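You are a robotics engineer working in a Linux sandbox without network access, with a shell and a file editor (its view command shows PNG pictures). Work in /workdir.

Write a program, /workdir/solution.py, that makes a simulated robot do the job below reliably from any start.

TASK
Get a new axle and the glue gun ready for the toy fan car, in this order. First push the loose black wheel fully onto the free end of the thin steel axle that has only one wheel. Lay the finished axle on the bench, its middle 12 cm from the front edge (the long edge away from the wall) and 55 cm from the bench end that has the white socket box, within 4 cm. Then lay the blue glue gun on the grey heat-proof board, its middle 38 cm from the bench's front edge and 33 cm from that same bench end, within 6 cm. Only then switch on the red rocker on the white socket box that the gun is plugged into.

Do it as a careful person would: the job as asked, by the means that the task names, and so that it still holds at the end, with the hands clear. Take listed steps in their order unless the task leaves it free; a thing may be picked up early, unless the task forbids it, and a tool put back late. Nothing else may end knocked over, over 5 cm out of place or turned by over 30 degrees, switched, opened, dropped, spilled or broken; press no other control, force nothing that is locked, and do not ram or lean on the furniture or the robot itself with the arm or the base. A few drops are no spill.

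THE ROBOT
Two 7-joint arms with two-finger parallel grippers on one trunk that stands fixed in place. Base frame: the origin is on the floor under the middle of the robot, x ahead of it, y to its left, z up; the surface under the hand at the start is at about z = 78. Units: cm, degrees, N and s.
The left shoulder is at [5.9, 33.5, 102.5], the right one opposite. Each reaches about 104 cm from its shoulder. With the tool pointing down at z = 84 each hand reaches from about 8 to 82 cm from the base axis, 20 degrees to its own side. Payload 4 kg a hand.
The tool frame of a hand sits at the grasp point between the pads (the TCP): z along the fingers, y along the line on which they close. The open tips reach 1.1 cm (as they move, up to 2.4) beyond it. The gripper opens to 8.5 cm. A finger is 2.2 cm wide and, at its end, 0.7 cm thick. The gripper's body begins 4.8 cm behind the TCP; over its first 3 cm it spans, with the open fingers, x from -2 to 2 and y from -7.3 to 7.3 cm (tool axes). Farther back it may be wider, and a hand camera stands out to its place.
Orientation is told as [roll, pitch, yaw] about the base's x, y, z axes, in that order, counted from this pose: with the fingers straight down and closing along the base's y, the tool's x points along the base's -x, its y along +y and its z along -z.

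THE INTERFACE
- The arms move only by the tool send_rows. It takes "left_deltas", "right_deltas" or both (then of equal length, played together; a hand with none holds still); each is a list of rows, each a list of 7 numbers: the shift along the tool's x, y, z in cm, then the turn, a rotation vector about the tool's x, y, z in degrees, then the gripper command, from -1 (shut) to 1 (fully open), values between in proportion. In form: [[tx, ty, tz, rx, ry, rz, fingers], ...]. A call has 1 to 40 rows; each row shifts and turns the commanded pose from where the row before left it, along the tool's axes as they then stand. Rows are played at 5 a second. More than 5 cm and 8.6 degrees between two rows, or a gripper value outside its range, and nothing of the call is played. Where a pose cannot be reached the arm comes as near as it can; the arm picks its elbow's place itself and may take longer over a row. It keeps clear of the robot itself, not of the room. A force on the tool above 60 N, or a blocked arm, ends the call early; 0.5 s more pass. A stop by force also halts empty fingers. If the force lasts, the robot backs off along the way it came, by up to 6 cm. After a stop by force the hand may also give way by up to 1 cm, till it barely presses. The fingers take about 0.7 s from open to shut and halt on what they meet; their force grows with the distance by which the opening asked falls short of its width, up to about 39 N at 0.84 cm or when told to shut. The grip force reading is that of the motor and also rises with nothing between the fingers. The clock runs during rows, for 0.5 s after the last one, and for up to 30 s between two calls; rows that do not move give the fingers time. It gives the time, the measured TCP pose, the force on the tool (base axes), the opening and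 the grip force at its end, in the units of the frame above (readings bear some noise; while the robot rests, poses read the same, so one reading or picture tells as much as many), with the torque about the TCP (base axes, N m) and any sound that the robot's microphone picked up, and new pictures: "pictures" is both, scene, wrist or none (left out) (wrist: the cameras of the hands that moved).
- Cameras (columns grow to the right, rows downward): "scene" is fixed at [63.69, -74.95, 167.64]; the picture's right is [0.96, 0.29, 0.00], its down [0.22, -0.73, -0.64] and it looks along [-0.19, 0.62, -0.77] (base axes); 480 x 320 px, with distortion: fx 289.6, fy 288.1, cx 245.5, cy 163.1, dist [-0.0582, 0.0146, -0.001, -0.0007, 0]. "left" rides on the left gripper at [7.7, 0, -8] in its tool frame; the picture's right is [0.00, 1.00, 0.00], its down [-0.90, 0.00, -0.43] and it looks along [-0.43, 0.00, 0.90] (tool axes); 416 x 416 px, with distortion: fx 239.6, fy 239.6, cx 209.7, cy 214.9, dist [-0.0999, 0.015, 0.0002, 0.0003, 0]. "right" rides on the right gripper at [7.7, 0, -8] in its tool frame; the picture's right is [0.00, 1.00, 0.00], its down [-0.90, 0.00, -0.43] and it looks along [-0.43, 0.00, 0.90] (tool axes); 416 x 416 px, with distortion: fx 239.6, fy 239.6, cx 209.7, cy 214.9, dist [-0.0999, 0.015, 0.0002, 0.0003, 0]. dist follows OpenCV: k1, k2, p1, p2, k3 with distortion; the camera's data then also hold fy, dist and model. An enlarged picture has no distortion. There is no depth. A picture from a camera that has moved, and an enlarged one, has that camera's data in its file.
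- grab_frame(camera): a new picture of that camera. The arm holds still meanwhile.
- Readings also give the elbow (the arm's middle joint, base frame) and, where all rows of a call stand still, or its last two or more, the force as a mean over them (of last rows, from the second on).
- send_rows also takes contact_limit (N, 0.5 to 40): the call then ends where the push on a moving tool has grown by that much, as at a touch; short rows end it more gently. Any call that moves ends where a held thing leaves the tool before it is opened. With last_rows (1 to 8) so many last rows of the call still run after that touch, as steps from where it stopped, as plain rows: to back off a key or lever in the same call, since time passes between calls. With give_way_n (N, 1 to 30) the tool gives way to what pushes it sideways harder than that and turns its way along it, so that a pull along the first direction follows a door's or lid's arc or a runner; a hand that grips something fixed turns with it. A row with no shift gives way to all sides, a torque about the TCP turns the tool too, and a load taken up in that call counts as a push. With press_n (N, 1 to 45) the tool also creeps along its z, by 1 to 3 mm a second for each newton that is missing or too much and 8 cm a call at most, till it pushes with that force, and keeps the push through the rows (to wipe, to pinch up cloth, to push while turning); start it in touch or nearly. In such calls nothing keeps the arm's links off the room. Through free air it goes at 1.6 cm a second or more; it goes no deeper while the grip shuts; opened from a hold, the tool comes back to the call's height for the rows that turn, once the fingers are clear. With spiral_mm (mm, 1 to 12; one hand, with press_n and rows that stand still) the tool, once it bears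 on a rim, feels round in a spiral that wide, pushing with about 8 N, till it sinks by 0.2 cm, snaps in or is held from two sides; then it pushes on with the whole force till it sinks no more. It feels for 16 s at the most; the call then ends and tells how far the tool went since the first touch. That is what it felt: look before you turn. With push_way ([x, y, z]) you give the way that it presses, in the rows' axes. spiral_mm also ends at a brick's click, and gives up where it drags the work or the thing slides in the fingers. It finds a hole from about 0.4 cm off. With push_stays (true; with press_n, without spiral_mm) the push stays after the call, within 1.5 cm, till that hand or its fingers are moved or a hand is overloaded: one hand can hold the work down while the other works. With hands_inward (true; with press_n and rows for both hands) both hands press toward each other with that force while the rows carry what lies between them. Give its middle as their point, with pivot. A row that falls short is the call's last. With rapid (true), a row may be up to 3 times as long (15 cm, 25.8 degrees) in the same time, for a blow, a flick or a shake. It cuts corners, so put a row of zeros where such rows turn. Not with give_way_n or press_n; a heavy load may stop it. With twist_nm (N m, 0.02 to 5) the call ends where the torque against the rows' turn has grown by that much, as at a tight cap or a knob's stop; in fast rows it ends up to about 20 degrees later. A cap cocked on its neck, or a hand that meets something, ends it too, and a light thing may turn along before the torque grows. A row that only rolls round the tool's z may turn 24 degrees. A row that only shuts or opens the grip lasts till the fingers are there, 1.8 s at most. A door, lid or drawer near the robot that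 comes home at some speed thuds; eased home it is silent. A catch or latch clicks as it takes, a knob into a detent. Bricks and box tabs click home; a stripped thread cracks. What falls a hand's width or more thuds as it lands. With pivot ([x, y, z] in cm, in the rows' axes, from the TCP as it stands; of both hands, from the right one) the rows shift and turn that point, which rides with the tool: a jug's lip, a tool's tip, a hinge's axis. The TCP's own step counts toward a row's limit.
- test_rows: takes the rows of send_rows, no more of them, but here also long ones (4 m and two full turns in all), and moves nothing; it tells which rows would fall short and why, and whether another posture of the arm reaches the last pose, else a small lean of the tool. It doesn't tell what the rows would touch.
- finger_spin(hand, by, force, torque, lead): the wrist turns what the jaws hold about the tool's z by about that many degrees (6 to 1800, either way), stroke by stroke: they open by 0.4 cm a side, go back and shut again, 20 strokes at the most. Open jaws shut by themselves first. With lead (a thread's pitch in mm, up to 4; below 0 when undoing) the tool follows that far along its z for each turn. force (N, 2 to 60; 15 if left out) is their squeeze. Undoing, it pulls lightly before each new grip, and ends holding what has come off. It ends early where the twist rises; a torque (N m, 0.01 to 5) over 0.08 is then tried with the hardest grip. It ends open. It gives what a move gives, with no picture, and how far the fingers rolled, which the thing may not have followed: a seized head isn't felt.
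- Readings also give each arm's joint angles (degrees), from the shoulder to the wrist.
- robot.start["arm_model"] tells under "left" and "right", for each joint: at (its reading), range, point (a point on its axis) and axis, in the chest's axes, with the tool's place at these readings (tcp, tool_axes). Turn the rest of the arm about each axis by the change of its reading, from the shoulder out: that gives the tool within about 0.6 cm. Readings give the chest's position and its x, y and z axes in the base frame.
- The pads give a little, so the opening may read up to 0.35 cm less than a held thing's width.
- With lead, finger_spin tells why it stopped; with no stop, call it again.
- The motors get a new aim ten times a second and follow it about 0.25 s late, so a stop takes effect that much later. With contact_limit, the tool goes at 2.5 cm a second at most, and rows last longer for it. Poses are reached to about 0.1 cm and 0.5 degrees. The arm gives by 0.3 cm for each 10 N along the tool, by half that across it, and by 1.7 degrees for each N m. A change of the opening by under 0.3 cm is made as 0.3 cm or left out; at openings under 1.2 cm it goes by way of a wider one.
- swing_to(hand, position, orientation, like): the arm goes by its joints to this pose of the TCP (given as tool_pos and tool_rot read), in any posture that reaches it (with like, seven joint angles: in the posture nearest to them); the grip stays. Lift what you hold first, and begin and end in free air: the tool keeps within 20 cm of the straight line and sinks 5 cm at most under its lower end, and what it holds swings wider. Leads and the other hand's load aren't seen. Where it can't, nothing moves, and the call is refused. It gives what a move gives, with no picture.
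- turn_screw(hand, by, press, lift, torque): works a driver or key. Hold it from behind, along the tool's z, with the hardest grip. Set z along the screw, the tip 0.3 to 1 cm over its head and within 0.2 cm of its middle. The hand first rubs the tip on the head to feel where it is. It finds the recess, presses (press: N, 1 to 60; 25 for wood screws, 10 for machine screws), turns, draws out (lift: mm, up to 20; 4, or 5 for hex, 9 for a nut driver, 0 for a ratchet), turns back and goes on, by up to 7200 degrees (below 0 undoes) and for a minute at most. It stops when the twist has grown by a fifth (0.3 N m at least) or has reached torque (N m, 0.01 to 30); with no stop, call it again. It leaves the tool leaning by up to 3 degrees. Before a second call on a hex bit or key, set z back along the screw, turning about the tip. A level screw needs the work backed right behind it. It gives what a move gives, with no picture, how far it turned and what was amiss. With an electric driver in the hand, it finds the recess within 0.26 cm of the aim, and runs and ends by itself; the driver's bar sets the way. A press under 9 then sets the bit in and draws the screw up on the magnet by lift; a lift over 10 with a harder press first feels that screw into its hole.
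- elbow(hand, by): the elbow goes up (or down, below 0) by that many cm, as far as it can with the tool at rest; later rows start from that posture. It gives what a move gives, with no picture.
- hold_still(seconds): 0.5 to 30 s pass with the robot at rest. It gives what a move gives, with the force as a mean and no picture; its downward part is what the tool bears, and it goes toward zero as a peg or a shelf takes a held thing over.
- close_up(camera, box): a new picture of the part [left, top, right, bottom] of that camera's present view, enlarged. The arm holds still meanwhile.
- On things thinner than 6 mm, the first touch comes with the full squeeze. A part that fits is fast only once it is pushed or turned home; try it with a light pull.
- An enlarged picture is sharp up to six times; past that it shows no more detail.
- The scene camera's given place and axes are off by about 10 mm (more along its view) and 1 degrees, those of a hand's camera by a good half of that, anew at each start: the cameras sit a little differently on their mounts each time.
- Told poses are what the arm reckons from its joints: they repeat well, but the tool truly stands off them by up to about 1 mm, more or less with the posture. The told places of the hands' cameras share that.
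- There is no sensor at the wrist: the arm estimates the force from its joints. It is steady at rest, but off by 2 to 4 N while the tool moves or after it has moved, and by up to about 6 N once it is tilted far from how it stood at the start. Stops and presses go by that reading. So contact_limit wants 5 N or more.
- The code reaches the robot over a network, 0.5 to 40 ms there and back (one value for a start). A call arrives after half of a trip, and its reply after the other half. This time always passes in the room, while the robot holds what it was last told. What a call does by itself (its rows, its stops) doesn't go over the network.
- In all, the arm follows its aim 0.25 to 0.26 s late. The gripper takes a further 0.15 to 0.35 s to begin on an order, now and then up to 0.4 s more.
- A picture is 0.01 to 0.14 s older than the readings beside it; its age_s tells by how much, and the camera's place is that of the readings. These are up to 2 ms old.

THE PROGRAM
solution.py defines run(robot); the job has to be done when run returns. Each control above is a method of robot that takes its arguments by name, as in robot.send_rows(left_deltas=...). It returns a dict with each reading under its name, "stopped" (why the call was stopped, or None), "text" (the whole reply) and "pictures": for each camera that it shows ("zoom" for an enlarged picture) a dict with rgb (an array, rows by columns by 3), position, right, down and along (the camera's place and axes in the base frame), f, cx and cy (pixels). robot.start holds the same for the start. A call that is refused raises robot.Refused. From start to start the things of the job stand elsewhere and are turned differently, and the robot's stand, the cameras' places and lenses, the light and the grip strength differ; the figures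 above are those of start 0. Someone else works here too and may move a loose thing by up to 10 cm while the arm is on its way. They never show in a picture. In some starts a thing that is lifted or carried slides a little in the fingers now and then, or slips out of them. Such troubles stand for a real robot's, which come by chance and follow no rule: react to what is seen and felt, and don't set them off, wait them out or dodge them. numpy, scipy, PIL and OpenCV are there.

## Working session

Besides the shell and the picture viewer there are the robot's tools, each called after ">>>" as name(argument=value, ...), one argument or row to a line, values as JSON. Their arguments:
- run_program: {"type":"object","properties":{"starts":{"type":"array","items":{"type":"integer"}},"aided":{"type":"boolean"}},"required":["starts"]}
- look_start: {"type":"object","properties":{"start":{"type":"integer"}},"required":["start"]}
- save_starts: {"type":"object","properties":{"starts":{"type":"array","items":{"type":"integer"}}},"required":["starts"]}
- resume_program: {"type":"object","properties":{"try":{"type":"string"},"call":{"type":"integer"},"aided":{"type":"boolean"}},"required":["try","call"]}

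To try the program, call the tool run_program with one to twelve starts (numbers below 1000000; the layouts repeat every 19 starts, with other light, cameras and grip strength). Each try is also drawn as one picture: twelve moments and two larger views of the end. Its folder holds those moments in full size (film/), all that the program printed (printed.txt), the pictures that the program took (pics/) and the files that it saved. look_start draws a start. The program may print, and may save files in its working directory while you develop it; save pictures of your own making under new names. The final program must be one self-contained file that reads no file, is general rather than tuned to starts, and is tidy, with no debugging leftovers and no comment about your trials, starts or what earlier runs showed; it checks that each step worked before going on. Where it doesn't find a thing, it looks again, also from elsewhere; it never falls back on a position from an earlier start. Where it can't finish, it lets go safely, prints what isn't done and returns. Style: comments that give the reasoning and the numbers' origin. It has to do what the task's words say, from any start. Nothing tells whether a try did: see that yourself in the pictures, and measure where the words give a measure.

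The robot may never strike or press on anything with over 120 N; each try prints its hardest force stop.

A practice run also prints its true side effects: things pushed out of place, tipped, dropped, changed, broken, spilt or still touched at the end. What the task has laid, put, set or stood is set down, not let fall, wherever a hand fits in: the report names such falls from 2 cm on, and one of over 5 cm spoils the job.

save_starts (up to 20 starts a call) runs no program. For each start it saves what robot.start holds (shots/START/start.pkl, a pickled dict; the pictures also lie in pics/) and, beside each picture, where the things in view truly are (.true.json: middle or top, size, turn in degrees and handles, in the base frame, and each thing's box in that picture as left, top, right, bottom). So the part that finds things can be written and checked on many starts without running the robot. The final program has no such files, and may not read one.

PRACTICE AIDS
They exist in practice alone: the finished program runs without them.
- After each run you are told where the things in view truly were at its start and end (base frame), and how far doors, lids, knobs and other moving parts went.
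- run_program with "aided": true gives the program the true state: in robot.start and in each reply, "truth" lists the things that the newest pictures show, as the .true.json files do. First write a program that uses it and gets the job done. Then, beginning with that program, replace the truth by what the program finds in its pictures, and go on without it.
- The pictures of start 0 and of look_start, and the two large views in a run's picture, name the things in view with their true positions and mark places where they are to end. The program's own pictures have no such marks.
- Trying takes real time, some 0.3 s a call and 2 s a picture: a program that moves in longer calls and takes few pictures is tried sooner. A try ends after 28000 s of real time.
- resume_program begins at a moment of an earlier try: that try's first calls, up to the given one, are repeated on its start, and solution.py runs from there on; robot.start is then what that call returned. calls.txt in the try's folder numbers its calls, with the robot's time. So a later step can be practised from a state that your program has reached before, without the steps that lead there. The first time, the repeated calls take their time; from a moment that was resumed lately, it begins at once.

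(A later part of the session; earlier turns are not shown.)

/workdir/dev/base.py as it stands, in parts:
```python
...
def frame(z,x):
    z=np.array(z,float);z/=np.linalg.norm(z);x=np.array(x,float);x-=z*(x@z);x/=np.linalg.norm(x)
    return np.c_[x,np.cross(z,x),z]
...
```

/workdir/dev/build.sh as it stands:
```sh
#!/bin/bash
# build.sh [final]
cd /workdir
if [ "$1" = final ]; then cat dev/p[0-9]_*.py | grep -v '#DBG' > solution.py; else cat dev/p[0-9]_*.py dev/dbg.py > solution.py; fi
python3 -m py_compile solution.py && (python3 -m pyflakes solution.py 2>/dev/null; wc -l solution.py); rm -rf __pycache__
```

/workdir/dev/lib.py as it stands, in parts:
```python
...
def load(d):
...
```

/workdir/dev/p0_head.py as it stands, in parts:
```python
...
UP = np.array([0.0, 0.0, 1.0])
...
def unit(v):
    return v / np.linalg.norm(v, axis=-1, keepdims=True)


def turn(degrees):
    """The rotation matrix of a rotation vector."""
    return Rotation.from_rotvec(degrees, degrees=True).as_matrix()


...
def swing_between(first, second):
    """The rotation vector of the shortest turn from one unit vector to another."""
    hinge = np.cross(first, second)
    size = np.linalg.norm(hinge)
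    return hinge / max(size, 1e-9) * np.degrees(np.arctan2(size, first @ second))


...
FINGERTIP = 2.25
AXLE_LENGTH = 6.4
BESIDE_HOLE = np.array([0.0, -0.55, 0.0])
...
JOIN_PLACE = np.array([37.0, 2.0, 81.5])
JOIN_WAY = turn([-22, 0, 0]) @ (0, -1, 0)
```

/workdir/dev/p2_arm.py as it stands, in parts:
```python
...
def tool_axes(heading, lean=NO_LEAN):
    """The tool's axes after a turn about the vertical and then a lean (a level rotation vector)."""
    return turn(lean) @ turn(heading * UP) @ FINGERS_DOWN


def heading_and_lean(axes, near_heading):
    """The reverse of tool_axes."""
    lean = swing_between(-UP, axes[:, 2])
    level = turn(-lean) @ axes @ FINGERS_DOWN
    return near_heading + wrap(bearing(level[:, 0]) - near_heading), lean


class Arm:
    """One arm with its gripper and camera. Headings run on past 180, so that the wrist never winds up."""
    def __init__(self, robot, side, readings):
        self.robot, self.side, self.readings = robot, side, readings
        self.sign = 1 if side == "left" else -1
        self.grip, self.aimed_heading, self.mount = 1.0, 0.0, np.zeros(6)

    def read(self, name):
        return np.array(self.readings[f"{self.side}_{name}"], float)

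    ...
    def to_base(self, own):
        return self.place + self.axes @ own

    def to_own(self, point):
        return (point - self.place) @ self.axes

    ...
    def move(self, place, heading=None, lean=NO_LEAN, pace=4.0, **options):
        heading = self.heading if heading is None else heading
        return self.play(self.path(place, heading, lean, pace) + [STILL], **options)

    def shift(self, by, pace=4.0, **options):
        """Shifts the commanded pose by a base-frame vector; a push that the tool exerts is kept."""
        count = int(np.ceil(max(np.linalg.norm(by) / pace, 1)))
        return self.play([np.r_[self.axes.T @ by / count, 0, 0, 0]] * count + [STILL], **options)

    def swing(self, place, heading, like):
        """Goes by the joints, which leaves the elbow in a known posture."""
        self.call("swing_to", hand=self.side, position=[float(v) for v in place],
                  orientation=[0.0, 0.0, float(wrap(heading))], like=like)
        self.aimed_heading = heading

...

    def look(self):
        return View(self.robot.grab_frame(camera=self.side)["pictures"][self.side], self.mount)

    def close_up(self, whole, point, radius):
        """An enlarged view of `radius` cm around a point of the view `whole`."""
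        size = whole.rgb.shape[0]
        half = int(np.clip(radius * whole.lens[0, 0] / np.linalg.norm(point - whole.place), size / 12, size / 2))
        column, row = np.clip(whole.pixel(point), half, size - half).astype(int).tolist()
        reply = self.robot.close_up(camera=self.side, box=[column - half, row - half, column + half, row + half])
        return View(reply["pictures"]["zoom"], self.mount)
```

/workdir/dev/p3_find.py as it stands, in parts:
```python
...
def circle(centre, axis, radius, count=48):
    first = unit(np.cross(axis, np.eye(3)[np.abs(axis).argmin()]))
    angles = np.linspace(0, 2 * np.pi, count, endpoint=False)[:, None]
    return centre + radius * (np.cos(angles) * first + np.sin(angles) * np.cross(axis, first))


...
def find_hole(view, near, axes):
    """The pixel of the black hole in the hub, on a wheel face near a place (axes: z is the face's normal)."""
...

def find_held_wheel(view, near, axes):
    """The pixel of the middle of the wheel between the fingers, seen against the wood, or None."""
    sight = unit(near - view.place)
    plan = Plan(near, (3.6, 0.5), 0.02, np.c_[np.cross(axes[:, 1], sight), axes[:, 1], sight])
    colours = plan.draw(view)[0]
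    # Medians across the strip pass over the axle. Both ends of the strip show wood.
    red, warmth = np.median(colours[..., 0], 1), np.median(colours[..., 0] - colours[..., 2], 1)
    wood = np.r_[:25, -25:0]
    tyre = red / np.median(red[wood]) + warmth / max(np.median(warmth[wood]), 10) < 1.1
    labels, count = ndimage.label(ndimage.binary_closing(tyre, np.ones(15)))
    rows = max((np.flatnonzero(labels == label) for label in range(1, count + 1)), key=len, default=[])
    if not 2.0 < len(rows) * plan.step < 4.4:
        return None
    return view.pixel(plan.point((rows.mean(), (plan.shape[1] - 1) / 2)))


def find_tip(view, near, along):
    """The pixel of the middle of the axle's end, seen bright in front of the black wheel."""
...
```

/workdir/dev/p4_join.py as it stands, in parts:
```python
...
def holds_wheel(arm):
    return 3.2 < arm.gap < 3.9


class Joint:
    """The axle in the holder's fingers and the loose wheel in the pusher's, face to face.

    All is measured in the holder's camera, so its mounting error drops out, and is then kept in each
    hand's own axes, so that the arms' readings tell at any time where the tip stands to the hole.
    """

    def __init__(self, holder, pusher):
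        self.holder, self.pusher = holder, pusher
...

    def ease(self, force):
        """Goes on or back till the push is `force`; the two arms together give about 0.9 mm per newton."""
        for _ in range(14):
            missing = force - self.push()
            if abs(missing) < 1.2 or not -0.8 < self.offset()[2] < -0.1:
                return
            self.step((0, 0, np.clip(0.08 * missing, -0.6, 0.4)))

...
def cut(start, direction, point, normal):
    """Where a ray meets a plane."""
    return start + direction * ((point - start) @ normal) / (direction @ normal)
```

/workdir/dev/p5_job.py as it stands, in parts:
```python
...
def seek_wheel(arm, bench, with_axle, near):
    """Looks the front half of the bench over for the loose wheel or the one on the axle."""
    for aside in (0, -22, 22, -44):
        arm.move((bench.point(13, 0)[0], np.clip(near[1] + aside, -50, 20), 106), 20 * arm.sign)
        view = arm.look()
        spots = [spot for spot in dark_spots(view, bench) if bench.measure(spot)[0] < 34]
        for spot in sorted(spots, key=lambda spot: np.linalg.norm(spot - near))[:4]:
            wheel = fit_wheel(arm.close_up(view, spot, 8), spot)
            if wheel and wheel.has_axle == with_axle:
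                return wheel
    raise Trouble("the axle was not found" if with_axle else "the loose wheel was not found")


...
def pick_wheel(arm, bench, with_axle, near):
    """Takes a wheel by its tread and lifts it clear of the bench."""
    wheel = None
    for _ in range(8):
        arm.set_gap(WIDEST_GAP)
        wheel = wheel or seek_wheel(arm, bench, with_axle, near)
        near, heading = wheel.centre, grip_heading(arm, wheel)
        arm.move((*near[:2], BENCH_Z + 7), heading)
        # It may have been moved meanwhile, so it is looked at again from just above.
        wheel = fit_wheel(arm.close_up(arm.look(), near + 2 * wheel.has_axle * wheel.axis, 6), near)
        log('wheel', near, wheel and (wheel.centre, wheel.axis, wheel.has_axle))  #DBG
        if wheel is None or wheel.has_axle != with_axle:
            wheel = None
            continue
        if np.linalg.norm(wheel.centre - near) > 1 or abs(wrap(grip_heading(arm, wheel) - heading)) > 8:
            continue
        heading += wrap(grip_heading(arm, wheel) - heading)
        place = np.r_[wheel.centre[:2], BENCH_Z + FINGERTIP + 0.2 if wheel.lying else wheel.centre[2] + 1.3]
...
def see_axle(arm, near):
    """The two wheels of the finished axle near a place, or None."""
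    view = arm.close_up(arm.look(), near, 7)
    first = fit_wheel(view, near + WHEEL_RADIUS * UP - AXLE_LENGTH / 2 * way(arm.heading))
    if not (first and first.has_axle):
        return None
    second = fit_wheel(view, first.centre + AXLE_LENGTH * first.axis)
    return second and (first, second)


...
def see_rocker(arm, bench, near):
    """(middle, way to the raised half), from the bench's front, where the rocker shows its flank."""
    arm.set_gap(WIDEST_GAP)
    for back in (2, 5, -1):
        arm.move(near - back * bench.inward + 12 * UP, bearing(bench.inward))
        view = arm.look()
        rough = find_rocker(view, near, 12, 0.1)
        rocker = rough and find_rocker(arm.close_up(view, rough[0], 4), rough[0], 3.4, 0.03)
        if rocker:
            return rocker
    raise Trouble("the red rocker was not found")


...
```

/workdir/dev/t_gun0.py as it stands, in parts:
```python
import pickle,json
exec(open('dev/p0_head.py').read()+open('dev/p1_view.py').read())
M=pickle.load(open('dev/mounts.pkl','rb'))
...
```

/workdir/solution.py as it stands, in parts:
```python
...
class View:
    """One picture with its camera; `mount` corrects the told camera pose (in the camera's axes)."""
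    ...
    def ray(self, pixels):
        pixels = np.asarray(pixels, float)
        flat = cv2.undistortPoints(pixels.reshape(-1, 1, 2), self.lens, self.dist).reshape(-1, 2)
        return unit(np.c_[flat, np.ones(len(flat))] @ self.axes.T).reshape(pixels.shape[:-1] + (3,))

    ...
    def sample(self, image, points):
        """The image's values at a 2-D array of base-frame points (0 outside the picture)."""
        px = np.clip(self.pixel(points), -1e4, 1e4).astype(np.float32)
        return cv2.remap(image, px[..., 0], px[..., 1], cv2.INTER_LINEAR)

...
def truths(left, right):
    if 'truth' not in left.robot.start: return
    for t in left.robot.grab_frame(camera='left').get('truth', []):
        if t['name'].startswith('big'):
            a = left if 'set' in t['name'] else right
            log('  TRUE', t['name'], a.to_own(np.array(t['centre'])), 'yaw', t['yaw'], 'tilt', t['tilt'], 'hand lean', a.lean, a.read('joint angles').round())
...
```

View /workdir/dev/v.png

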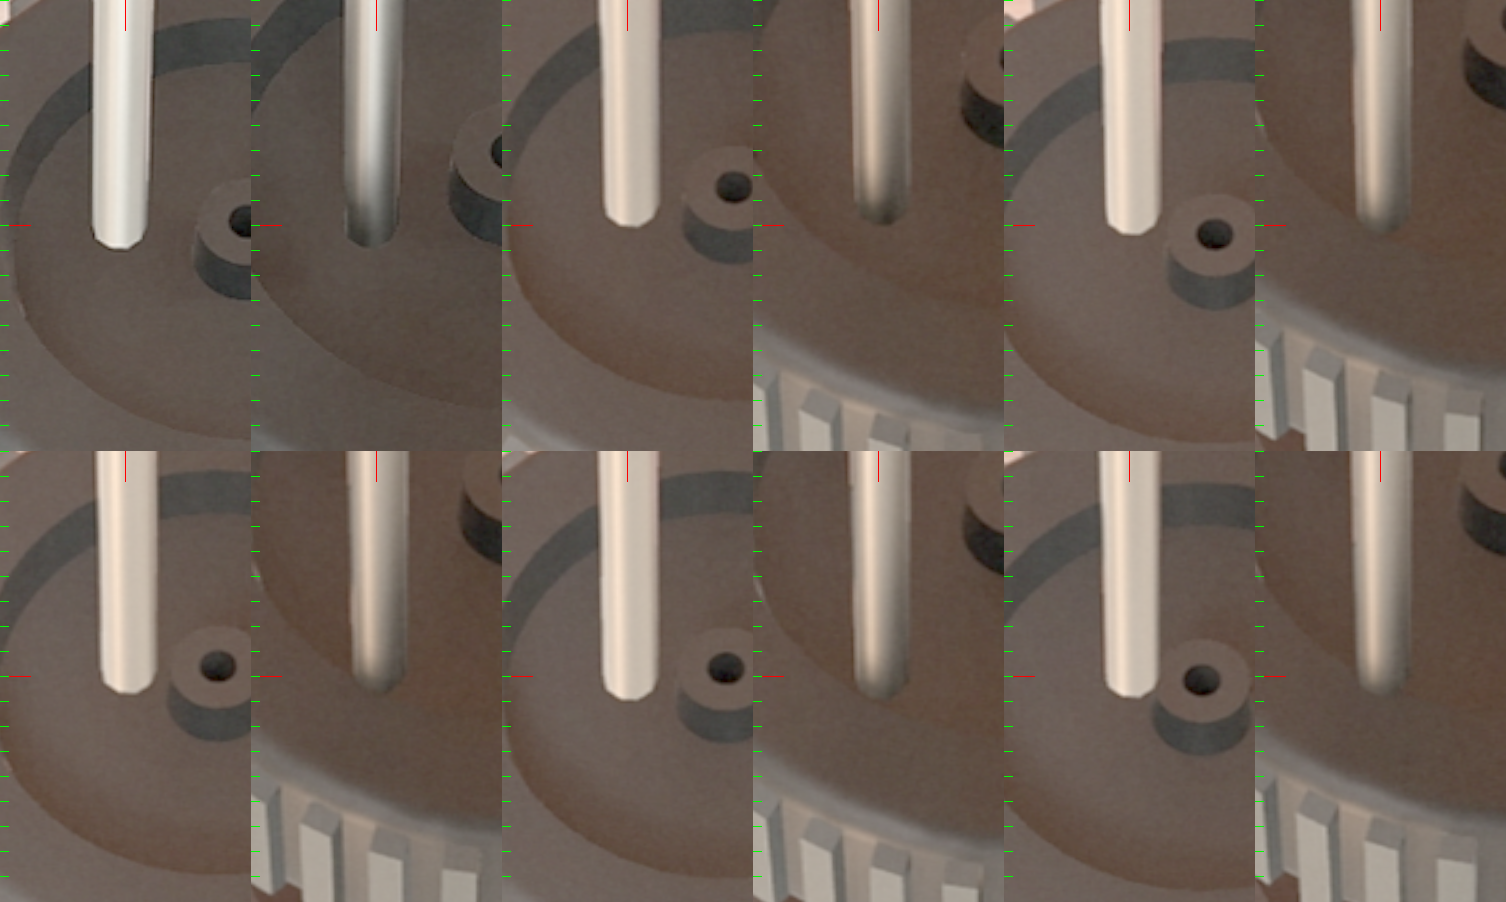

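```bash
cd /workdir && cp -r dev dev_bak_ctx2 && python3 - <<'E'
import re
p='dev/p2_arm.py'; s=open(p).read()
a=s.index('    def shift(self, by'); b=s.index('    def swing(self')
s=s[:a]+s[b:]
a=s.index('    def look(self):')
s=s[:a]+'''    def look(self):
        view = View(self.robot.grab_frame(camera=self.side)["pictures"][self.side], self.mount)
        self.last_look = view, self.place, self.axes
        return view

    def close_up(self, point, radius):
        """An enlarged view of `radius` cm around a point, six times at most."""
        # The camera rides on the hand, so any earlier whole picture tells where the point now shows.
        whole, place, axes = self.last_look
        point = place + axes @ self.to_own(point)
        size = whole.rgb.shape[0]
        half = int(np.clip(radius * whole.lens[0, 0] / np.linalg.norm(point - whole.place), size / 12, size / 2))
        column, row = np.clip(whole.pixel(point), half, size - half).astype(int).tolist()
        reply = self.robot.close_up(camera=self.side, box=[column - half, row - half, column + half, row + half])
        return View(reply["pictures"]["zoom"], self.mount)
'''
s=s.replace("self.grip, self.aimed_heading, self.mount = 1.0, 0.0, np.zeros(6)","self.grip, self.aimed_heading, self.mount, self.last_look = 1.0, 0.0, np.zeros(6), None")
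open(p,'w').write(s)

p='dev/p5_job.py'; s=open(p).read()
s=s.replace("arm.close_up(view, spot, 8)","arm.close_up(spot, 8)").replace("arm.close_up(arm.look(), near + 2","arm.close_up(near + 2").replace("arm.close_up(arm.look(), near, 7)","arm.close_up(near, 7)").replace("arm.close_up(view, rough[0], 4)","arm.close_up(rough[0], 4)")
open(p,'w').write(s)

p='dev/p3_find.py'; s=open(p).read()
s=s.replace('''def find_held_wheel(view''','''def find_face(view, near, axes):
    """(hole, axes) of the held wheel's inner face, or None.

    The recess's rim rings the hole in the same plane: its size in the picture gives the distance, and
    its flattening the turn about the line on which the fingers close, the only turn that they allow.
    """
    pixel = find_hole(view, near, axes)
    if pixel is None:
        return None
    shade = cv2.GaussianBlur(np.log(view.rgb.astype(np.float32).mean(2) + 6), (0, 0), 1)
    distances = np.linalg.norm(near - view.place) + np.arange(-2.5, 2.5, 0.03)
    holes = view.place + distances[:, None] * view.ray(pixel)
    best = 0.03, None
    for tilt in np.arange(-20, 20.1, 0.5):
        face = turn(tilt * axes[:, 1]) @ axes
        ring = circle(np.zeros(3), face[:, 2], 1, 90)
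        outside, inside = (view.sample(shade, holes[:, None] + (RIM_RADIUS + by) * ring) for by in (0.02, -0.02))
        score = np.clip(outside - inside, -0.25, 0.25).mean(1)    # capped, so that the bright axle counts little
        if score.max() > best[0]:
            best = score.max(), (holes[score.argmax()], face)
    log('rim score', best[0])  #DBG
    return best[1]


def find_held_wheel(view''')
open(p,'w').write(s)
open('dev/p0_head.py','a').write('RIM_RADIUS = 1.195\n')

p='dev/p4_join.py'; s=open(p).read()
a=s.index('class Joint:'); b=s.index('    def ease(self')
s=s[:a]+'''class Unclear(Exception):
    """A picture or a touch that does not fit what the hands are thought to hold."""


class Joint:
    """The axle in the holder's fingers and the loose wheel in the pusher's, face to face.

    All is measured in the holder's camera, so its mounting error drops out, and is then kept in each
    hand's own axes, so that the arms' readings tell at any time where the tip stands to the hole.
    """

    def __init__(self, holder, pusher):
        self.holder, self.pusher = holder, pusher
        self.centre = np.array([0, 0, 1.3])
        self.tip = self.centre - (AXLE_LENGTH, 0, 0)
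        self.hole, self.face = np.array([0, 0, FINGERTIP + 0.2]), np.eye(3)
        self.rest = np.zeros(3)

    @property
    def along(self):
        """The axle's way in the base frame."""
        return self.holder.axes @ unit(self.tip - self.centre)

    @property
    def normal(self):
        return self.pusher.axes @ self.face[:, 2]

    def check_hands(self):
        if not (holds_wheel(self.holder) and holds_wheel(self.pusher)):
            raise Lost

    def offset(self):
        """The tip from the hole: x and y across the face, z the gap (below 0 inside)."""
        return (self.pusher.to_own(self.holder.to_base(self.tip)) - self.hole) @ self.face

    def forces(self):
        return (self.holder.read("force") - self.pusher.read("force")) / 2

    def push(self):
        """The force between the parts. Each arm's estimate has its own offset; the mean of both is steadier."""
        return (self.forces() - self.rest) @ self.normal

    def play(self, shifts):
        self.pusher.play([np.r_[self.face @ shift, 0, 0, 0] for shift in shifts])
        self.check_hands()

    def step(self, by, pace=0.1):
        count = int(np.ceil(max(np.linalg.norm(by) / pace, 1)))
        self.play([np.divide(by, count)] * count + [np.zeros(3)] * 2)
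        log('   step', np.array(by), 'off', self.offset(), 'push', round(self.push(), 1), (self.forces() - self.rest) @ self.pusher.axes)  #DBG

    def bring(self, wanted, within):
        """The joints stick by up to 1 mm, so what the readings show to be missing is added again."""
        for _ in range(5):
            missing = self.offset() - wanted
            if np.linalg.norm(missing[:2]) < within and abs(missing[2]) < 0.1:
                return
            self.step(missing, pace=0.5)

    def face_each_other(self, gap):
        """Turns the axle into JOIN_WAY and sets the wheel square before its tip."""
        axes = tool_axes(270)
        axes = turn(swing_between(axes @ unit(self.tip - self.centre), JOIN_WAY)) @ axes
        self.holder.move(JOIN_PLACE - axes @ self.centre, *heading_and_lean(axes, 270), pace=3)
        self.square_up(gap)

    def square_up(self, gap):
        axes = tool_axes(-90, swing_between(-UP, -JOIN_WAY))
        axes = turn(swing_between(axes @ self.face[:, 2], -self.along)) @ axes
        place = self.holder.to_base(self.tip) + gap * self.along - axes @ self.hole
        self.pusher.move(place, *heading_and_lean(axes, -90), pace=3)
        self.check_hands()

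    def sight_face(self):
        """Updates how the loose wheel lies in the fingers; gives the close view."""
        near = self.pusher.to_base(self.hole)
        view = self.holder.close_up(near, 2.6)
        found = find_face(view, near, self.pusher.axes)
        if found is None:
            raise Unclear
        self.hole, self.face = self.pusher.to_own(found[0]), self.pusher.axes.T @ found[1]
        return view

    def touch(self, across, deepest):
        """Creeps on, keeping the offset across the face, till the parts bear on each other with about 3 N."""
        self.rest = self.forces()
        while self.offset()[2] > deepest:
            if self.push() > 2.5:
                return True
            self.step(np.r_[0.3 * (self.offset() - across)[:2] * (self.push() < 1.5), 0.12])
        return False

    def measure(self):
        """Finds the tip, the hole and the axle's way, and leaves the tip a little before the face."""
        holder = self.holder
        view = holder.close_up(holder.to_base(self.centre), 4.2)
        pixel = find_held_wheel(view, holder.to_base(self.centre), holder.axes)
        if pixel is None:
            raise Unclear
        eye, centre_ray = holder.to_own(view.place), view.ray(pixel) @ holder.axes
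        slid = cut(eye, centre_ray, self.centre, (1, 0, 0)) - self.centre
        self.centre, self.tip = self.centre + slid, self.tip + slid

        # With the wheel 2.5 cm behind the tip as the camera sees it, the bright steel shows against black.
        self.square_up(3)
        behind = 2.5 * unit(self.tip - eye) @ holder.axes.T @ self.pusher.axes @ self.face
        self.bring(BESIDE_HOLE - behind, 0.2)
        view = self.sight_face()
        pixel = find_tip(view, holder.to_base(self.tip), self.along)
        if pixel is None:
            raise Unclear
        tip_ray = view.ray(pixel) @ view.axes
        self.tip = cut(eye, view.ray(pixel) @ holder.axes, self.tip, (1, 0, 0))
        log('seen: hole', self.hole, self.face[:, 2], 'tip', self.tip, 'centre', self.centre)  #DBG

        # The thin tip's distance does not show, but once it touches the face it lies in that plane.
        self.bring(BESIDE_HOLE + UP, 0.1)
        if not self.touch(BESIDE_HOLE, -1.5):
            raise Unclear
        view = self.sight_face()
        self.tip = holder.to_own(cut(view.place, view.axes @ tip_ray, self.pusher.to_base(self.hole), self.normal))
        # The held wheel's middle lies on its ray, an axle's length from the tip.
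        along = (self.tip - eye) @ centre_ray
        beside = np.linalg.norm(self.tip - eye - along * centre_ray)
        self.centre = eye + centre_ray * (along - np.sqrt(max(AXLE_LENGTH ** 2 - beside ** 2, 0)))
        log('touched: hole', self.hole, self.face[:, 2], 'tip', self.tip, 'off', self.offset(), 'centre', self.centre, 'way', unit(self.tip - self.centre), 'skew', self.skew())  #DBG
        self.step((0, 0, -0.8), pace=0.3)

    def skew(self):
        return np.linalg.norm(swing_between(self.normal, -self.along))

    def thread(self):
        """Gets the tip into the hole's mouth.

        The play is under 0.2 mm, less than the arms can aim, so the hub is rubbed over the tip in a fine
        spiral with about 3 N; more would drag the parts round in the fingers.
        """
        self.bring((0, 0, 0.25), 0.04)
        if not self.touch(np.zeros(3), -0.25):
            return True
        start, at = self.offset(), np.zeros(3)
        angles = np.radians(np.arange(0, 360 * 14, 30))
        spiral = (0.03 + 0.02 * angles / (2 * np.pi))[:, None] * np.c_[np.cos(angles), np.sin(angles), 0 * angles]
        for half_turn in np.split(spiral, 28):
            if self.offset()[2] < -0.1:
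                break
            self.play(np.diff(np.vstack([at, half_turn]), axis=0))
            at = half_turn[-1]
            log('   rub', at, self.offset(), round(self.push(), 1))  #DBG
        # Takes the spiral's sideways pull off again and follows the tip in.
        self.step(np.r_[(start - self.offset() - at)[:2], 0.4])
        return self.offset()[2] < -0.2

'''+s[b:]
open(p,'w').write(s)
E
cat > dev/exp_join.py <<'E'
def _run(robot):
    readings = dict(robot.start)
    left, right = Arm(robot, "left", readings), Arm(robot, "right", readings)
    left.mount=np.array(ML); right.mount=np.array(MR)
    left.aimed_heading, right.aimed_heading, left.grip, right.grip = 270, -90, -1.0, -1.0
    left.look()
    j = Joint(left, right)
    for k in range(4):
        truths(left, right)
        j.measure()
        for n in range(3):
            t=readings['time']; ok=j.thread()
            log('THREAD', ok, j.offset(), round(j.push(),1), 'secs', round(readings['time']-t))
            j.step((0,0,-1.2),pace=0.2)
        j.step((0,0,-2),pace=0.5)
E
python3 - <<'E'
import pickle
L=pickle.load(open('/workdir/runs/016_start0/data.pkl','rb'))
ml=[p['mount'] for p in L if p['tag']=='lz'][-1]; mr=[p['mount'] for p in L if p['tag']=='rz'][-1]
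open('/workdir/dev/exp_join.py','a').write(f"ML={ml.tolist()}\nMR={mr.tolist()}\n")
E
cat > dev/t_face.py <<'E'
exec(open('dev/lib.py').read())
log=lambda *a:print(*a,end=' ')
for run,idx in (('016_start3',(19,21)),('016_start0',(19,21,25,27,31,33,37,39,43,45))):
    L=pickle.load(open(f'runs/{run}/data.pkl','rb'))
    for i in idx:
        p=L[i]; v=View(p,p['mount']); R=Arm(None,'right',p['read']); t=time.time()
        h,f=find_face(v,R.to_base(np.array([0,0,2.45])),R.axes)
        print(run,i,R.to_own(h),np.degrees((f[:,2]@R.axes)[0]).round(1),round(time.time()-t,2))
E
python3 dev/t_face.py; dev/build.sh; cat dev/exp_join.py >> solution.py
```

```text
rim score 0.19608383 016_start3 19 [-0.27  0.07  2.25] 1.0 0.23
rim score 0.1858936 016_start3 21 [-0.2   0.09  2.38] 0.5 0.21
rim score 0.19690292 016_start0 19 [-0.3  -0.08  2.12] 1.0 0.22
rim score 0.16374154 016_start0 21 [-0.26 -0.1   1.77] 0.5 0.22
rim score 0.19385403 016_start0 25 [-0.26 -0.12  1.77] -0.0 0.22
rim score 0.15033612 016_start0 27 [-0.34 -0.08  1.71] 1.0 0.21
rim score 0.19393907 016_start0 31 [-0.29 -0.14  1.76] 0.5 0.21
rim score 0.1463387 016_start0 33 [-0.32 -0.11  1.69] 1.0 0.21
rim score 0.19582804 016_start0 37 [-0.26 -0.12  1.77] 0.0 0.2
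rim score 0.14994912 016_start0 39 [-0.31 -0.08  1.73] 1.5 0.2
rim score 0.18678966 016_start0 43 [-0.26 -0.11  1.74] 0.5 0.2
rim score 0.15308015 016_start0 45 [-0.29 -0.1   1.75] 0.5 0.17
1136 solution.py
```

```bash
cd /workdir && sed -i 's/RIM_RADIUS = 1.195/RIM_RADIUS = 1.19/' dev/p0_head.py && dev/build.sh && cat dev/exp_join.py >> solution.py; wc -l dev/p*.py
```

```text
1136 solution.py
   73 dev/p0_head.py
  126 dev/p1_view.py
  116 dev/p2_arm.py
  309 dev/p3_find.py
  185 dev/p4_join.py
  295 dev/p5_job.py
 1104 total
```

>>> resume_program(
  try="016_start0",
  call=48,
  aided=true,
)

```text
start 0: the program ran to its end; ended at 603 s after 329 calls; force stops 0; side effects: wheel set is still touched; wheel set/wheel is still touched; picture: runs/017_start0/film.png
truly, at the start (base frame, cm): big wheel set middle [34.8, 5.0, 79.8], turned -90.0 degrees; bench front strip top [34.0, -35.0, 78.0], turned -90.0 degrees; hot glue gun middle [75.0, -30.2, 79.3], turned -39.0 degrees; grey heat-proof board top [59.0, 7.0, 78.0], turned -90.0 degrees; red socket switch middle [64.4, 25.0, 81.3], turned to -11.0 degrees (shut -11.0, open 11.0); lolly stick offcut middle [52.5, 18.0, 78.1], turned -40.0 degrees; offcut tin middle [53.5, 31.0, 79.4], turned -84.0 degrees; lolly stick offcut middle [54.5, 29.5, 78.2], turned -120.0 degrees; big pull-off wheel middle [29.0, -7.0, 78.5], turned -90.0 degrees; lolly stick offcut middle [52.2, 33.0, 78.2], turned -70.0 degrees; lolly stick offcut middle [55.0, 32.5, 78.2], turned -85.0 degrees; glue gun plug middle [72.0, 24.3, 82.4], turned 0.0 degrees
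truly, at the end (base frame, cm): big wheel set middle [37.0, -0.5, 83.2], turned -179.0 degrees; bench front strip top [34.0, -35.0, 78.0], turned -90.0 degrees; hot glue gun middle [75.0, -30.2, 79.3], turned -39.0 degrees; grey heat-proof board top [59.0, 7.0, 78.0], turned -90.0 degrees; red socket switch middle [64.4, 25.0, 81.3], turned to -11.0 degrees (shut -11.0, open 11.0); big pull-off wheel middle [37.1, -6.8, 84.9], turned -93.0 degrees; lolly stick offcut middle [52.5, 18.0, 78.1], turned -40.0 degrees; wired rocker switch middle [57.7, -28.2, 78.7], turned -151.0 degrees; battery clip middle [55.3, -35.1, 80.6], turned -139.0 degrees; offcut tin middle [53.5, 31.0, 79.4], turned -84.0 degrees; front car wheels middle [55.4, -36.3, 79.4], turned to -0.1 degrees (shut 0.0, open 360.0); loaded glue stick middle [65.5, -30.0, 79.4], slid to 0.0 (shut 0.0, open 7.4); fan car middle [57.4, -38.3, 82.0], turned -139.0 degrees; rear car wheels middle [58.4, -38.9, 79.8], turned to -0.1 degrees (shut 0.0, open 360.0); pink car propeller middle [61.0, -40.9, 83.1], turned to -0.0 degrees (shut 0.0, open 360.0); glue stick middle [77.2, -4.7, 78.6], turned 0.0 degrees
truly, parts that move: red socket switch turns from -11 (shut) to 11 (open) degrees: -11 at the start, -11 to -11 on the way, -11 at the end; front car wheels turns from 0 (shut) to 360 (open) degrees: -0.1 at the start, -0.1 to -0.1 on the way, -0.1 at the end; wired switch rocker turns from -12 (shut) to 12 (open) degrees: -12 at the start, -12 to -12 on the way, -12 at the end; pink car propeller turns from 0 (shut) to 360 (open) degrees: -0 at the start, -0 to -0 on the way, -0 at the end; rear car wheels turns from 0 (shut) to 360 (open) degrees: -0.1 at the start, -0.1 to -0.1 on the way, -0.1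 at the end; loaded glue stick slides from 0 (shut) to 74 (open) mm: 0 at the start, 0 to 0 on the way, 0 at the end
```

```bash
cd /workdir; grep -E 'TRUE|THREAD|seen|touched|!' runs/017_start0/log.txt | cut -c1-200; grep -E 'rub|THREAD' runs/017_start0/log.txt | head -70 | cut -c1-100
```

```text
   0.0   TRUE big wheel set [-3.03  0.01  0.49] yaw -179.0 tilt 70 hand lean [-22.1    0.04   0.  ] [ 52.  32.  28. 122. -66.  38. -62.]
   0.0   TRUE big pull-off wheel [-0.12 -0.1   1.78] yaw -92.0 tilt 68 hand lean [68.2  -0.19  0.  ] [-55.  72. -60. 129. -28.  21. 132.]
 108.9 seen: hole [-0.27 -0.08  1.75] [ 0.01 -0.    1.  ] tip [-6.4   0.02  0.68] centre [0.   0.01 0.27]
 123.2 touched: hole [-0.27 -0.09  1.8 ] [ 0.02 -0.    1.  ] tip [-6.49 -0.01  0.74] off [-0.03 -0.59 -0.  ] centre [-0.1   0.01  0.38] way [-1.   -0.    0.06] skew 2.492215840018836
 134.2 THREAD True [ 0.01 -0.02 -0.3 ] -0.3 secs 9
 179.3 THREAD True [ 0.15 -0.02 -0.29] 3.7 secs 43
 220.4 THREAD True [ 0.15 -0.01 -0.28] 2.4 secs 39
 224.3   TRUE big wheel set [-3.    0.04  0.59] yaw -179.0 tilt 72 hand lean [-22.    -0.04   0.  ] [ 52.  32.  28. 122. -66.  38. -62.]
 224.3   TRUE big pull-off wheel [-0.11 -0.07  1.35] yaw -93.0 tilt 68 hand lean [67.7  -0.22  0.  ] [-48.  77. -63. 130. -30.  10. 131.]
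 227.1 seen: hole [-0.19 -0.13  1.87] [-0.  0.  1.] tip [-6.49 -0.06  0.89] centre [-0.1   0.01  0.42]
 243.9 touched: hole [-0.23 -0.1   1.9 ] [ 0.01 -0.    1.  ] tip [-6.42 -0.02  0.87] off [ 0.04 -0.55 -0.  ] centre [-0.04  0.01  0.35] way [-1.   -0.    0.08] skew 1.7969443402780378
 274.9 THREAD True [-0.   -0.04 -0.41] 3.3 secs 29
 302.5 THREAD True [ 0.08  0.   -0.42] 2.9 secs 25
 335.4 THREAD True [ 0.07 -0.03 -0.42] 3.9 secs 31
 339.3   TRUE big wheel set [-3.   -0.02  0.58] yaw -179.0 tilt 72 hand lean [-22.    -0.04   0.  ] [ 52.  32.  28. 122. -66.  38. -62.]
 339.3   TRUE big pull-off wheel [-0.1  -0.09  1.38] yaw -93.0 tilt 70 hand lean [70.4  -0.12  0.  ] [-49.  80. -62. 130. -31.  11. 136.]
 341.9 seen: hole [-0.22 -0.09  1.8 ] [ 0.01 -0.    1.  ] tip [-6.42 -0.02  0.94] centre [-0.04  0.01  0.32]
 357.4 touched: hole [-0.23 -0.08  1.85] [ 0.01 -0.    1.  ] tip [-6.42 -0.01  0.98] off [-0.02 -0.61 -0.  ] centre [-0.05  0.01  0.34] way [-0.99 -0.    0.1 ] skew 1.2349029431328788
 374.9 THREAD True [ 0.04 -0.   -0.4 ] 2.4 secs 16
 440.4 THREAD False [ 0.05  0.16 -0.02] 7.9 secs 63
 450.4 THREAD True [ 0.03 -0.04 -0.32] -0.5 secs 8
 454.3   TRUE big wheel set [-2.99  0.01  0.57] yaw -179.0 tilt 73 hand lean [-22.    -0.04   0.  ] [ 52.  32.  28. 122. -66.  38. -62.]
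 454.3   TRUE big pull-off wheel [-0.13 -0.06  1.29] yaw -93.0 tilt 72 hand lean [72.    0.01 -0.  ] [-50.  82. -62. 129. -28.  13. 134.]
 456.9 seen: hole [-0.2  -0.11  1.82] [ 0.01 -0.    1.  ] tip [-6.42  0.01  0.99] centre [-0.05  0.01  0.37]
 472.4 touched: hole [-0.23 -0.09  1.78] [0.02 0.   1.  ] tip [-6.45 -0.    1.04] off [ 0.01 -0.56 -0.  ] centre [-0.08  0.01  0.4 ] way [-0.99 -0.    0.1 ] skew 0.3350642269375344
 516.1 THREAD True [ 0.02 -0.03 -0.41] 3.5 secs 42
 563.2 THREAD True [ 0.11 -0.02 -0.37] 3.2 secs 45
 598.8 THREAD True [ 0.14 -0.01 -0.37] 3.6 secs 34
 134.2 THREAD True [ 0.01 -0.02 -0.3 ] -0.3 secs 9
 146.0    rub [-0.03  0.02  0.  ] [-0.01  0.01  0.05] 3.4
 147.7    rub [ 0.04 -0.02  0.  ] [-0.01  0.01  0.05] 3.3
 149.5    rub [-0.05  0.03  0.  ] [ 0.01 -0.02  0.05] 2.7
 151.2    rub [ 0.06 -0.03  0.  ] [ 0.01 -0.01  0.04] 2.6
 152.9    rub [-0.07  0.04  0.  ] [ 0.   -0.03  0.02] 2.8
 154.7    rub [ 0.08 -0.04  0.  ] [0.02 0.01 0.03] 2.8
 156.4    rub [-0.09  0.05  0.  ] [0.02 0.01 0.04] 2.7
 158.2    rub [ 0.09 -0.05  0.  ] [0.03 0.02 0.03] 2.8
 159.9    rub [-0.1   0.06  0.  ] [0.04 0.02 0.01] 1.3
 161.7    rub [ 0.11 -0.06  0.  ] [0.02 0.   0.02] 3.2
 163.4    rub [-0.12  0.07  0.  ] [0.03 0.02 0.03] 3.0
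 165.2    rub [ 0.13 -0.07  0.  ] [0.04 0.01 0.  ] 3.2
 166.9    rub [-0.14  0.08  0.  ] [ 0.05  0.03 -0.  ] 2.2
 168.7    rub [ 0.15 -0.08  0.  ] [0.03 0.01 0.03] 3.4
 170.4    rub [-0.15  0.09  0.  ] [0.05 0.01 0.02] 2.7
 172.2    rub [ 0.16 -0.09  0.  ] [ 0.05 -0.01  0.02] 3.2
 173.9    rub [-0.17  0.1   0.  ] [0.05 0.03 0.03] 3.5
 175.6    rub [ 0.18 -0.1   0.  ] [ 0.06 -0.02 -0.03] 2.9
 177.4    rub [-0.19  0.11  0.  ] [ 0.09 -0.05 -0.27] -2.2
 179.3 THREAD True [ 0.15 -0.02 -0.29] 3.7 secs 43
 192.0    rub [-0.03  0.02  0.  ] [ 0.02 -0.05  0.02] 3.7
 193.8    rub [ 0.04 -0.02  0.  ] [-0.   -0.01  0.01] 2.7
 195.5    rub [-0.05  0.03  0.  ] [ 0.01 -0.01  0.01] 3.2
 197.3    rub [ 0.06 -0.03  0.  ] [ 0.04 -0.02 -0.  ] 2.8
 199.0    rub [-0.07  0.04  0.  ] [ 0.07 -0.02  0.02] 2.6
 200.8    rub [ 0.08 -0.04  0.  ] [-0.    0.04 -0.02] 1.8
 202.5    rub [-0.09  0.05  0.  ] [ 0.03 -0.04  0.  ] 2.2
 204.3    rub [ 0.09 -0.05  0.  ] [ 0.02 -0.06  0.01] 2.3
 206.0    rub [-0.1   0.06  0.  ] [ 0.05 -0.03 -0.01] 3.1
 207.8    rub [ 0.11 -0.06  0.  ] [ 0.09 -0.08 -0.02] 2.1
 209.5    rub [-0.12  0.07  0.  ] [ 0.08 -0.03  0.01] 3.0
 211.2    rub [ 0.13 -0.07  0.  ] [ 0.07 -0.01 -0.  ] 3.5
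 213.0    rub [-0.14  0.08  0.  ] [ 0.16 -0.14  0.01] 3.3
 214.7    rub [ 0.15 -0.08  0.  ] [ 0.09 -0.04  0.02] 3.1
 216.5    rub [-0.15  0.09  0.  ] [ 0.06 -0.04  0.01] 2.3
 218.2    rub [ 0.16 -0.09  0.  ] [ 0.19 -0.01 -0.2 ] 0.3
 220.4 THREAD True [ 0.15 -0.01 -0.28] 2.4 secs 39
 255.5    rub [-0.03  0.02  0.  ] [ 0.04 -0.02 -0.02] 3.4
 257.3    rub [ 0.04 -0.02  0.  ] [ 0.04 -0.02 -0.02] 3.4
 259.0    rub [-0.05  0.03  0.  ] [ 0.04 -0.01 -0.02] 3.7
 260.8    rub [ 0.06 -0.03  0.  ] [ 0.03 -0.02 -0.02] 2.8
 262.5    rub [-0.07  0.04  0.  ] [ 0.04 -0.01 -0.02] 3.3
 264.3    rub [ 0.08 -0.04  0.  ] [ 0.04 -0.03 -0.02] 3.7
 266.0    rub [-0.09  0.05  0.  ] [ 0.04 -0.01 -0.02] 3.3
 267.8    rub [ 0.09 -0.05  0.  ] [ 0.03 -0.02 -0.03] 3.7
 269.5    rub [-0.1   0.06  0.  ] [ 0.02 -0.01 -0.02] 3.5
 271.2    rub [ 0.11 -0.06  0.  ] [ 0.03 -0.01 -0.03] 3.2
 273.0    rub [-0.12  0.07  0.  ] [ 0.03 -0.03 -0.31] -1.1
 274.9 THREAD True [-0.   -0.04 -0.41] 3.3 secs 29
 289.9    rub [-0.03  0.02  0.  ] [-0.02 -0.07 -0.02] 2.7
 291.7    rub [ 0.04 -0.02  0.  ] [-0.03 -0.05 -0.03] 2.7
 293.4    rub [-0.05  0.03  0.  ] [-0.04 -0.03 -0.03] 2.8
 295.2    rub [ 0.06 -0.03  0.  ] [-0.02 -0.01 -0.03] 3.8
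 296.9    rub [-0.07  0.04  0.  ] [-0.01  0.01 -0.03] 3.4
 298.7    rub [ 0.08 -0.04  0.  ] [-0.   -0.01 -0.02] 3.2
 300.6    rub [-0.09  0.05  0.  ] [ 0.05 -0.03 -0.3 ] -0.6
 302.5 THREAD True [ 0.08  0.   -0.42] 2.9 secs 25
 314.3    rub [-0.03  0.02  0.  ] [-0.02 -0.05 -0.04] 4.4
 316.0    rub [ 0.04 -0.02  0.  ] [-0.02 -0.05 -0.03] 4.2
 317.8    rub [-0.05  0.03  0.  ] [-0.02 -0.04 -0.05] 4.7
 319.5    rub [ 0.06 -0.03  0.  ] [-0.02 -0.05 -0.03] 5.2
 321.3    rub [-0.07  0.04  0.  ] [-0.02 -0.05 -0.04] 3.7
 323.0    rub [ 0.08 -0.04  0.  ] [-0.02 -0.05 -0.04] 3.6
 324.8    rub [-0.09  0.05  0.  ] [-0.01 -0.04 -0.06] 4.6
 326.5    rub [ 0.09 -0.05  0.  ] [-0.02 -0.05 -0.03] 3.9
 328.2    rub [-0.1   0.06  0.  ] [-0.01 -0.03 -0.03] 5.1
 330.0    rub [ 0.11 -0.06  0.  ] [ 0.03 -0.02 -0.04] 4.9
 331.7    rub [-0.12  0.07  0.  ] [ 0.04 -0.   -0.06] 4.5
 333.5    rub [ 0.13 -0.07  0.  ] [ 0.1  -0.01 -0.4 ] -0.5
```

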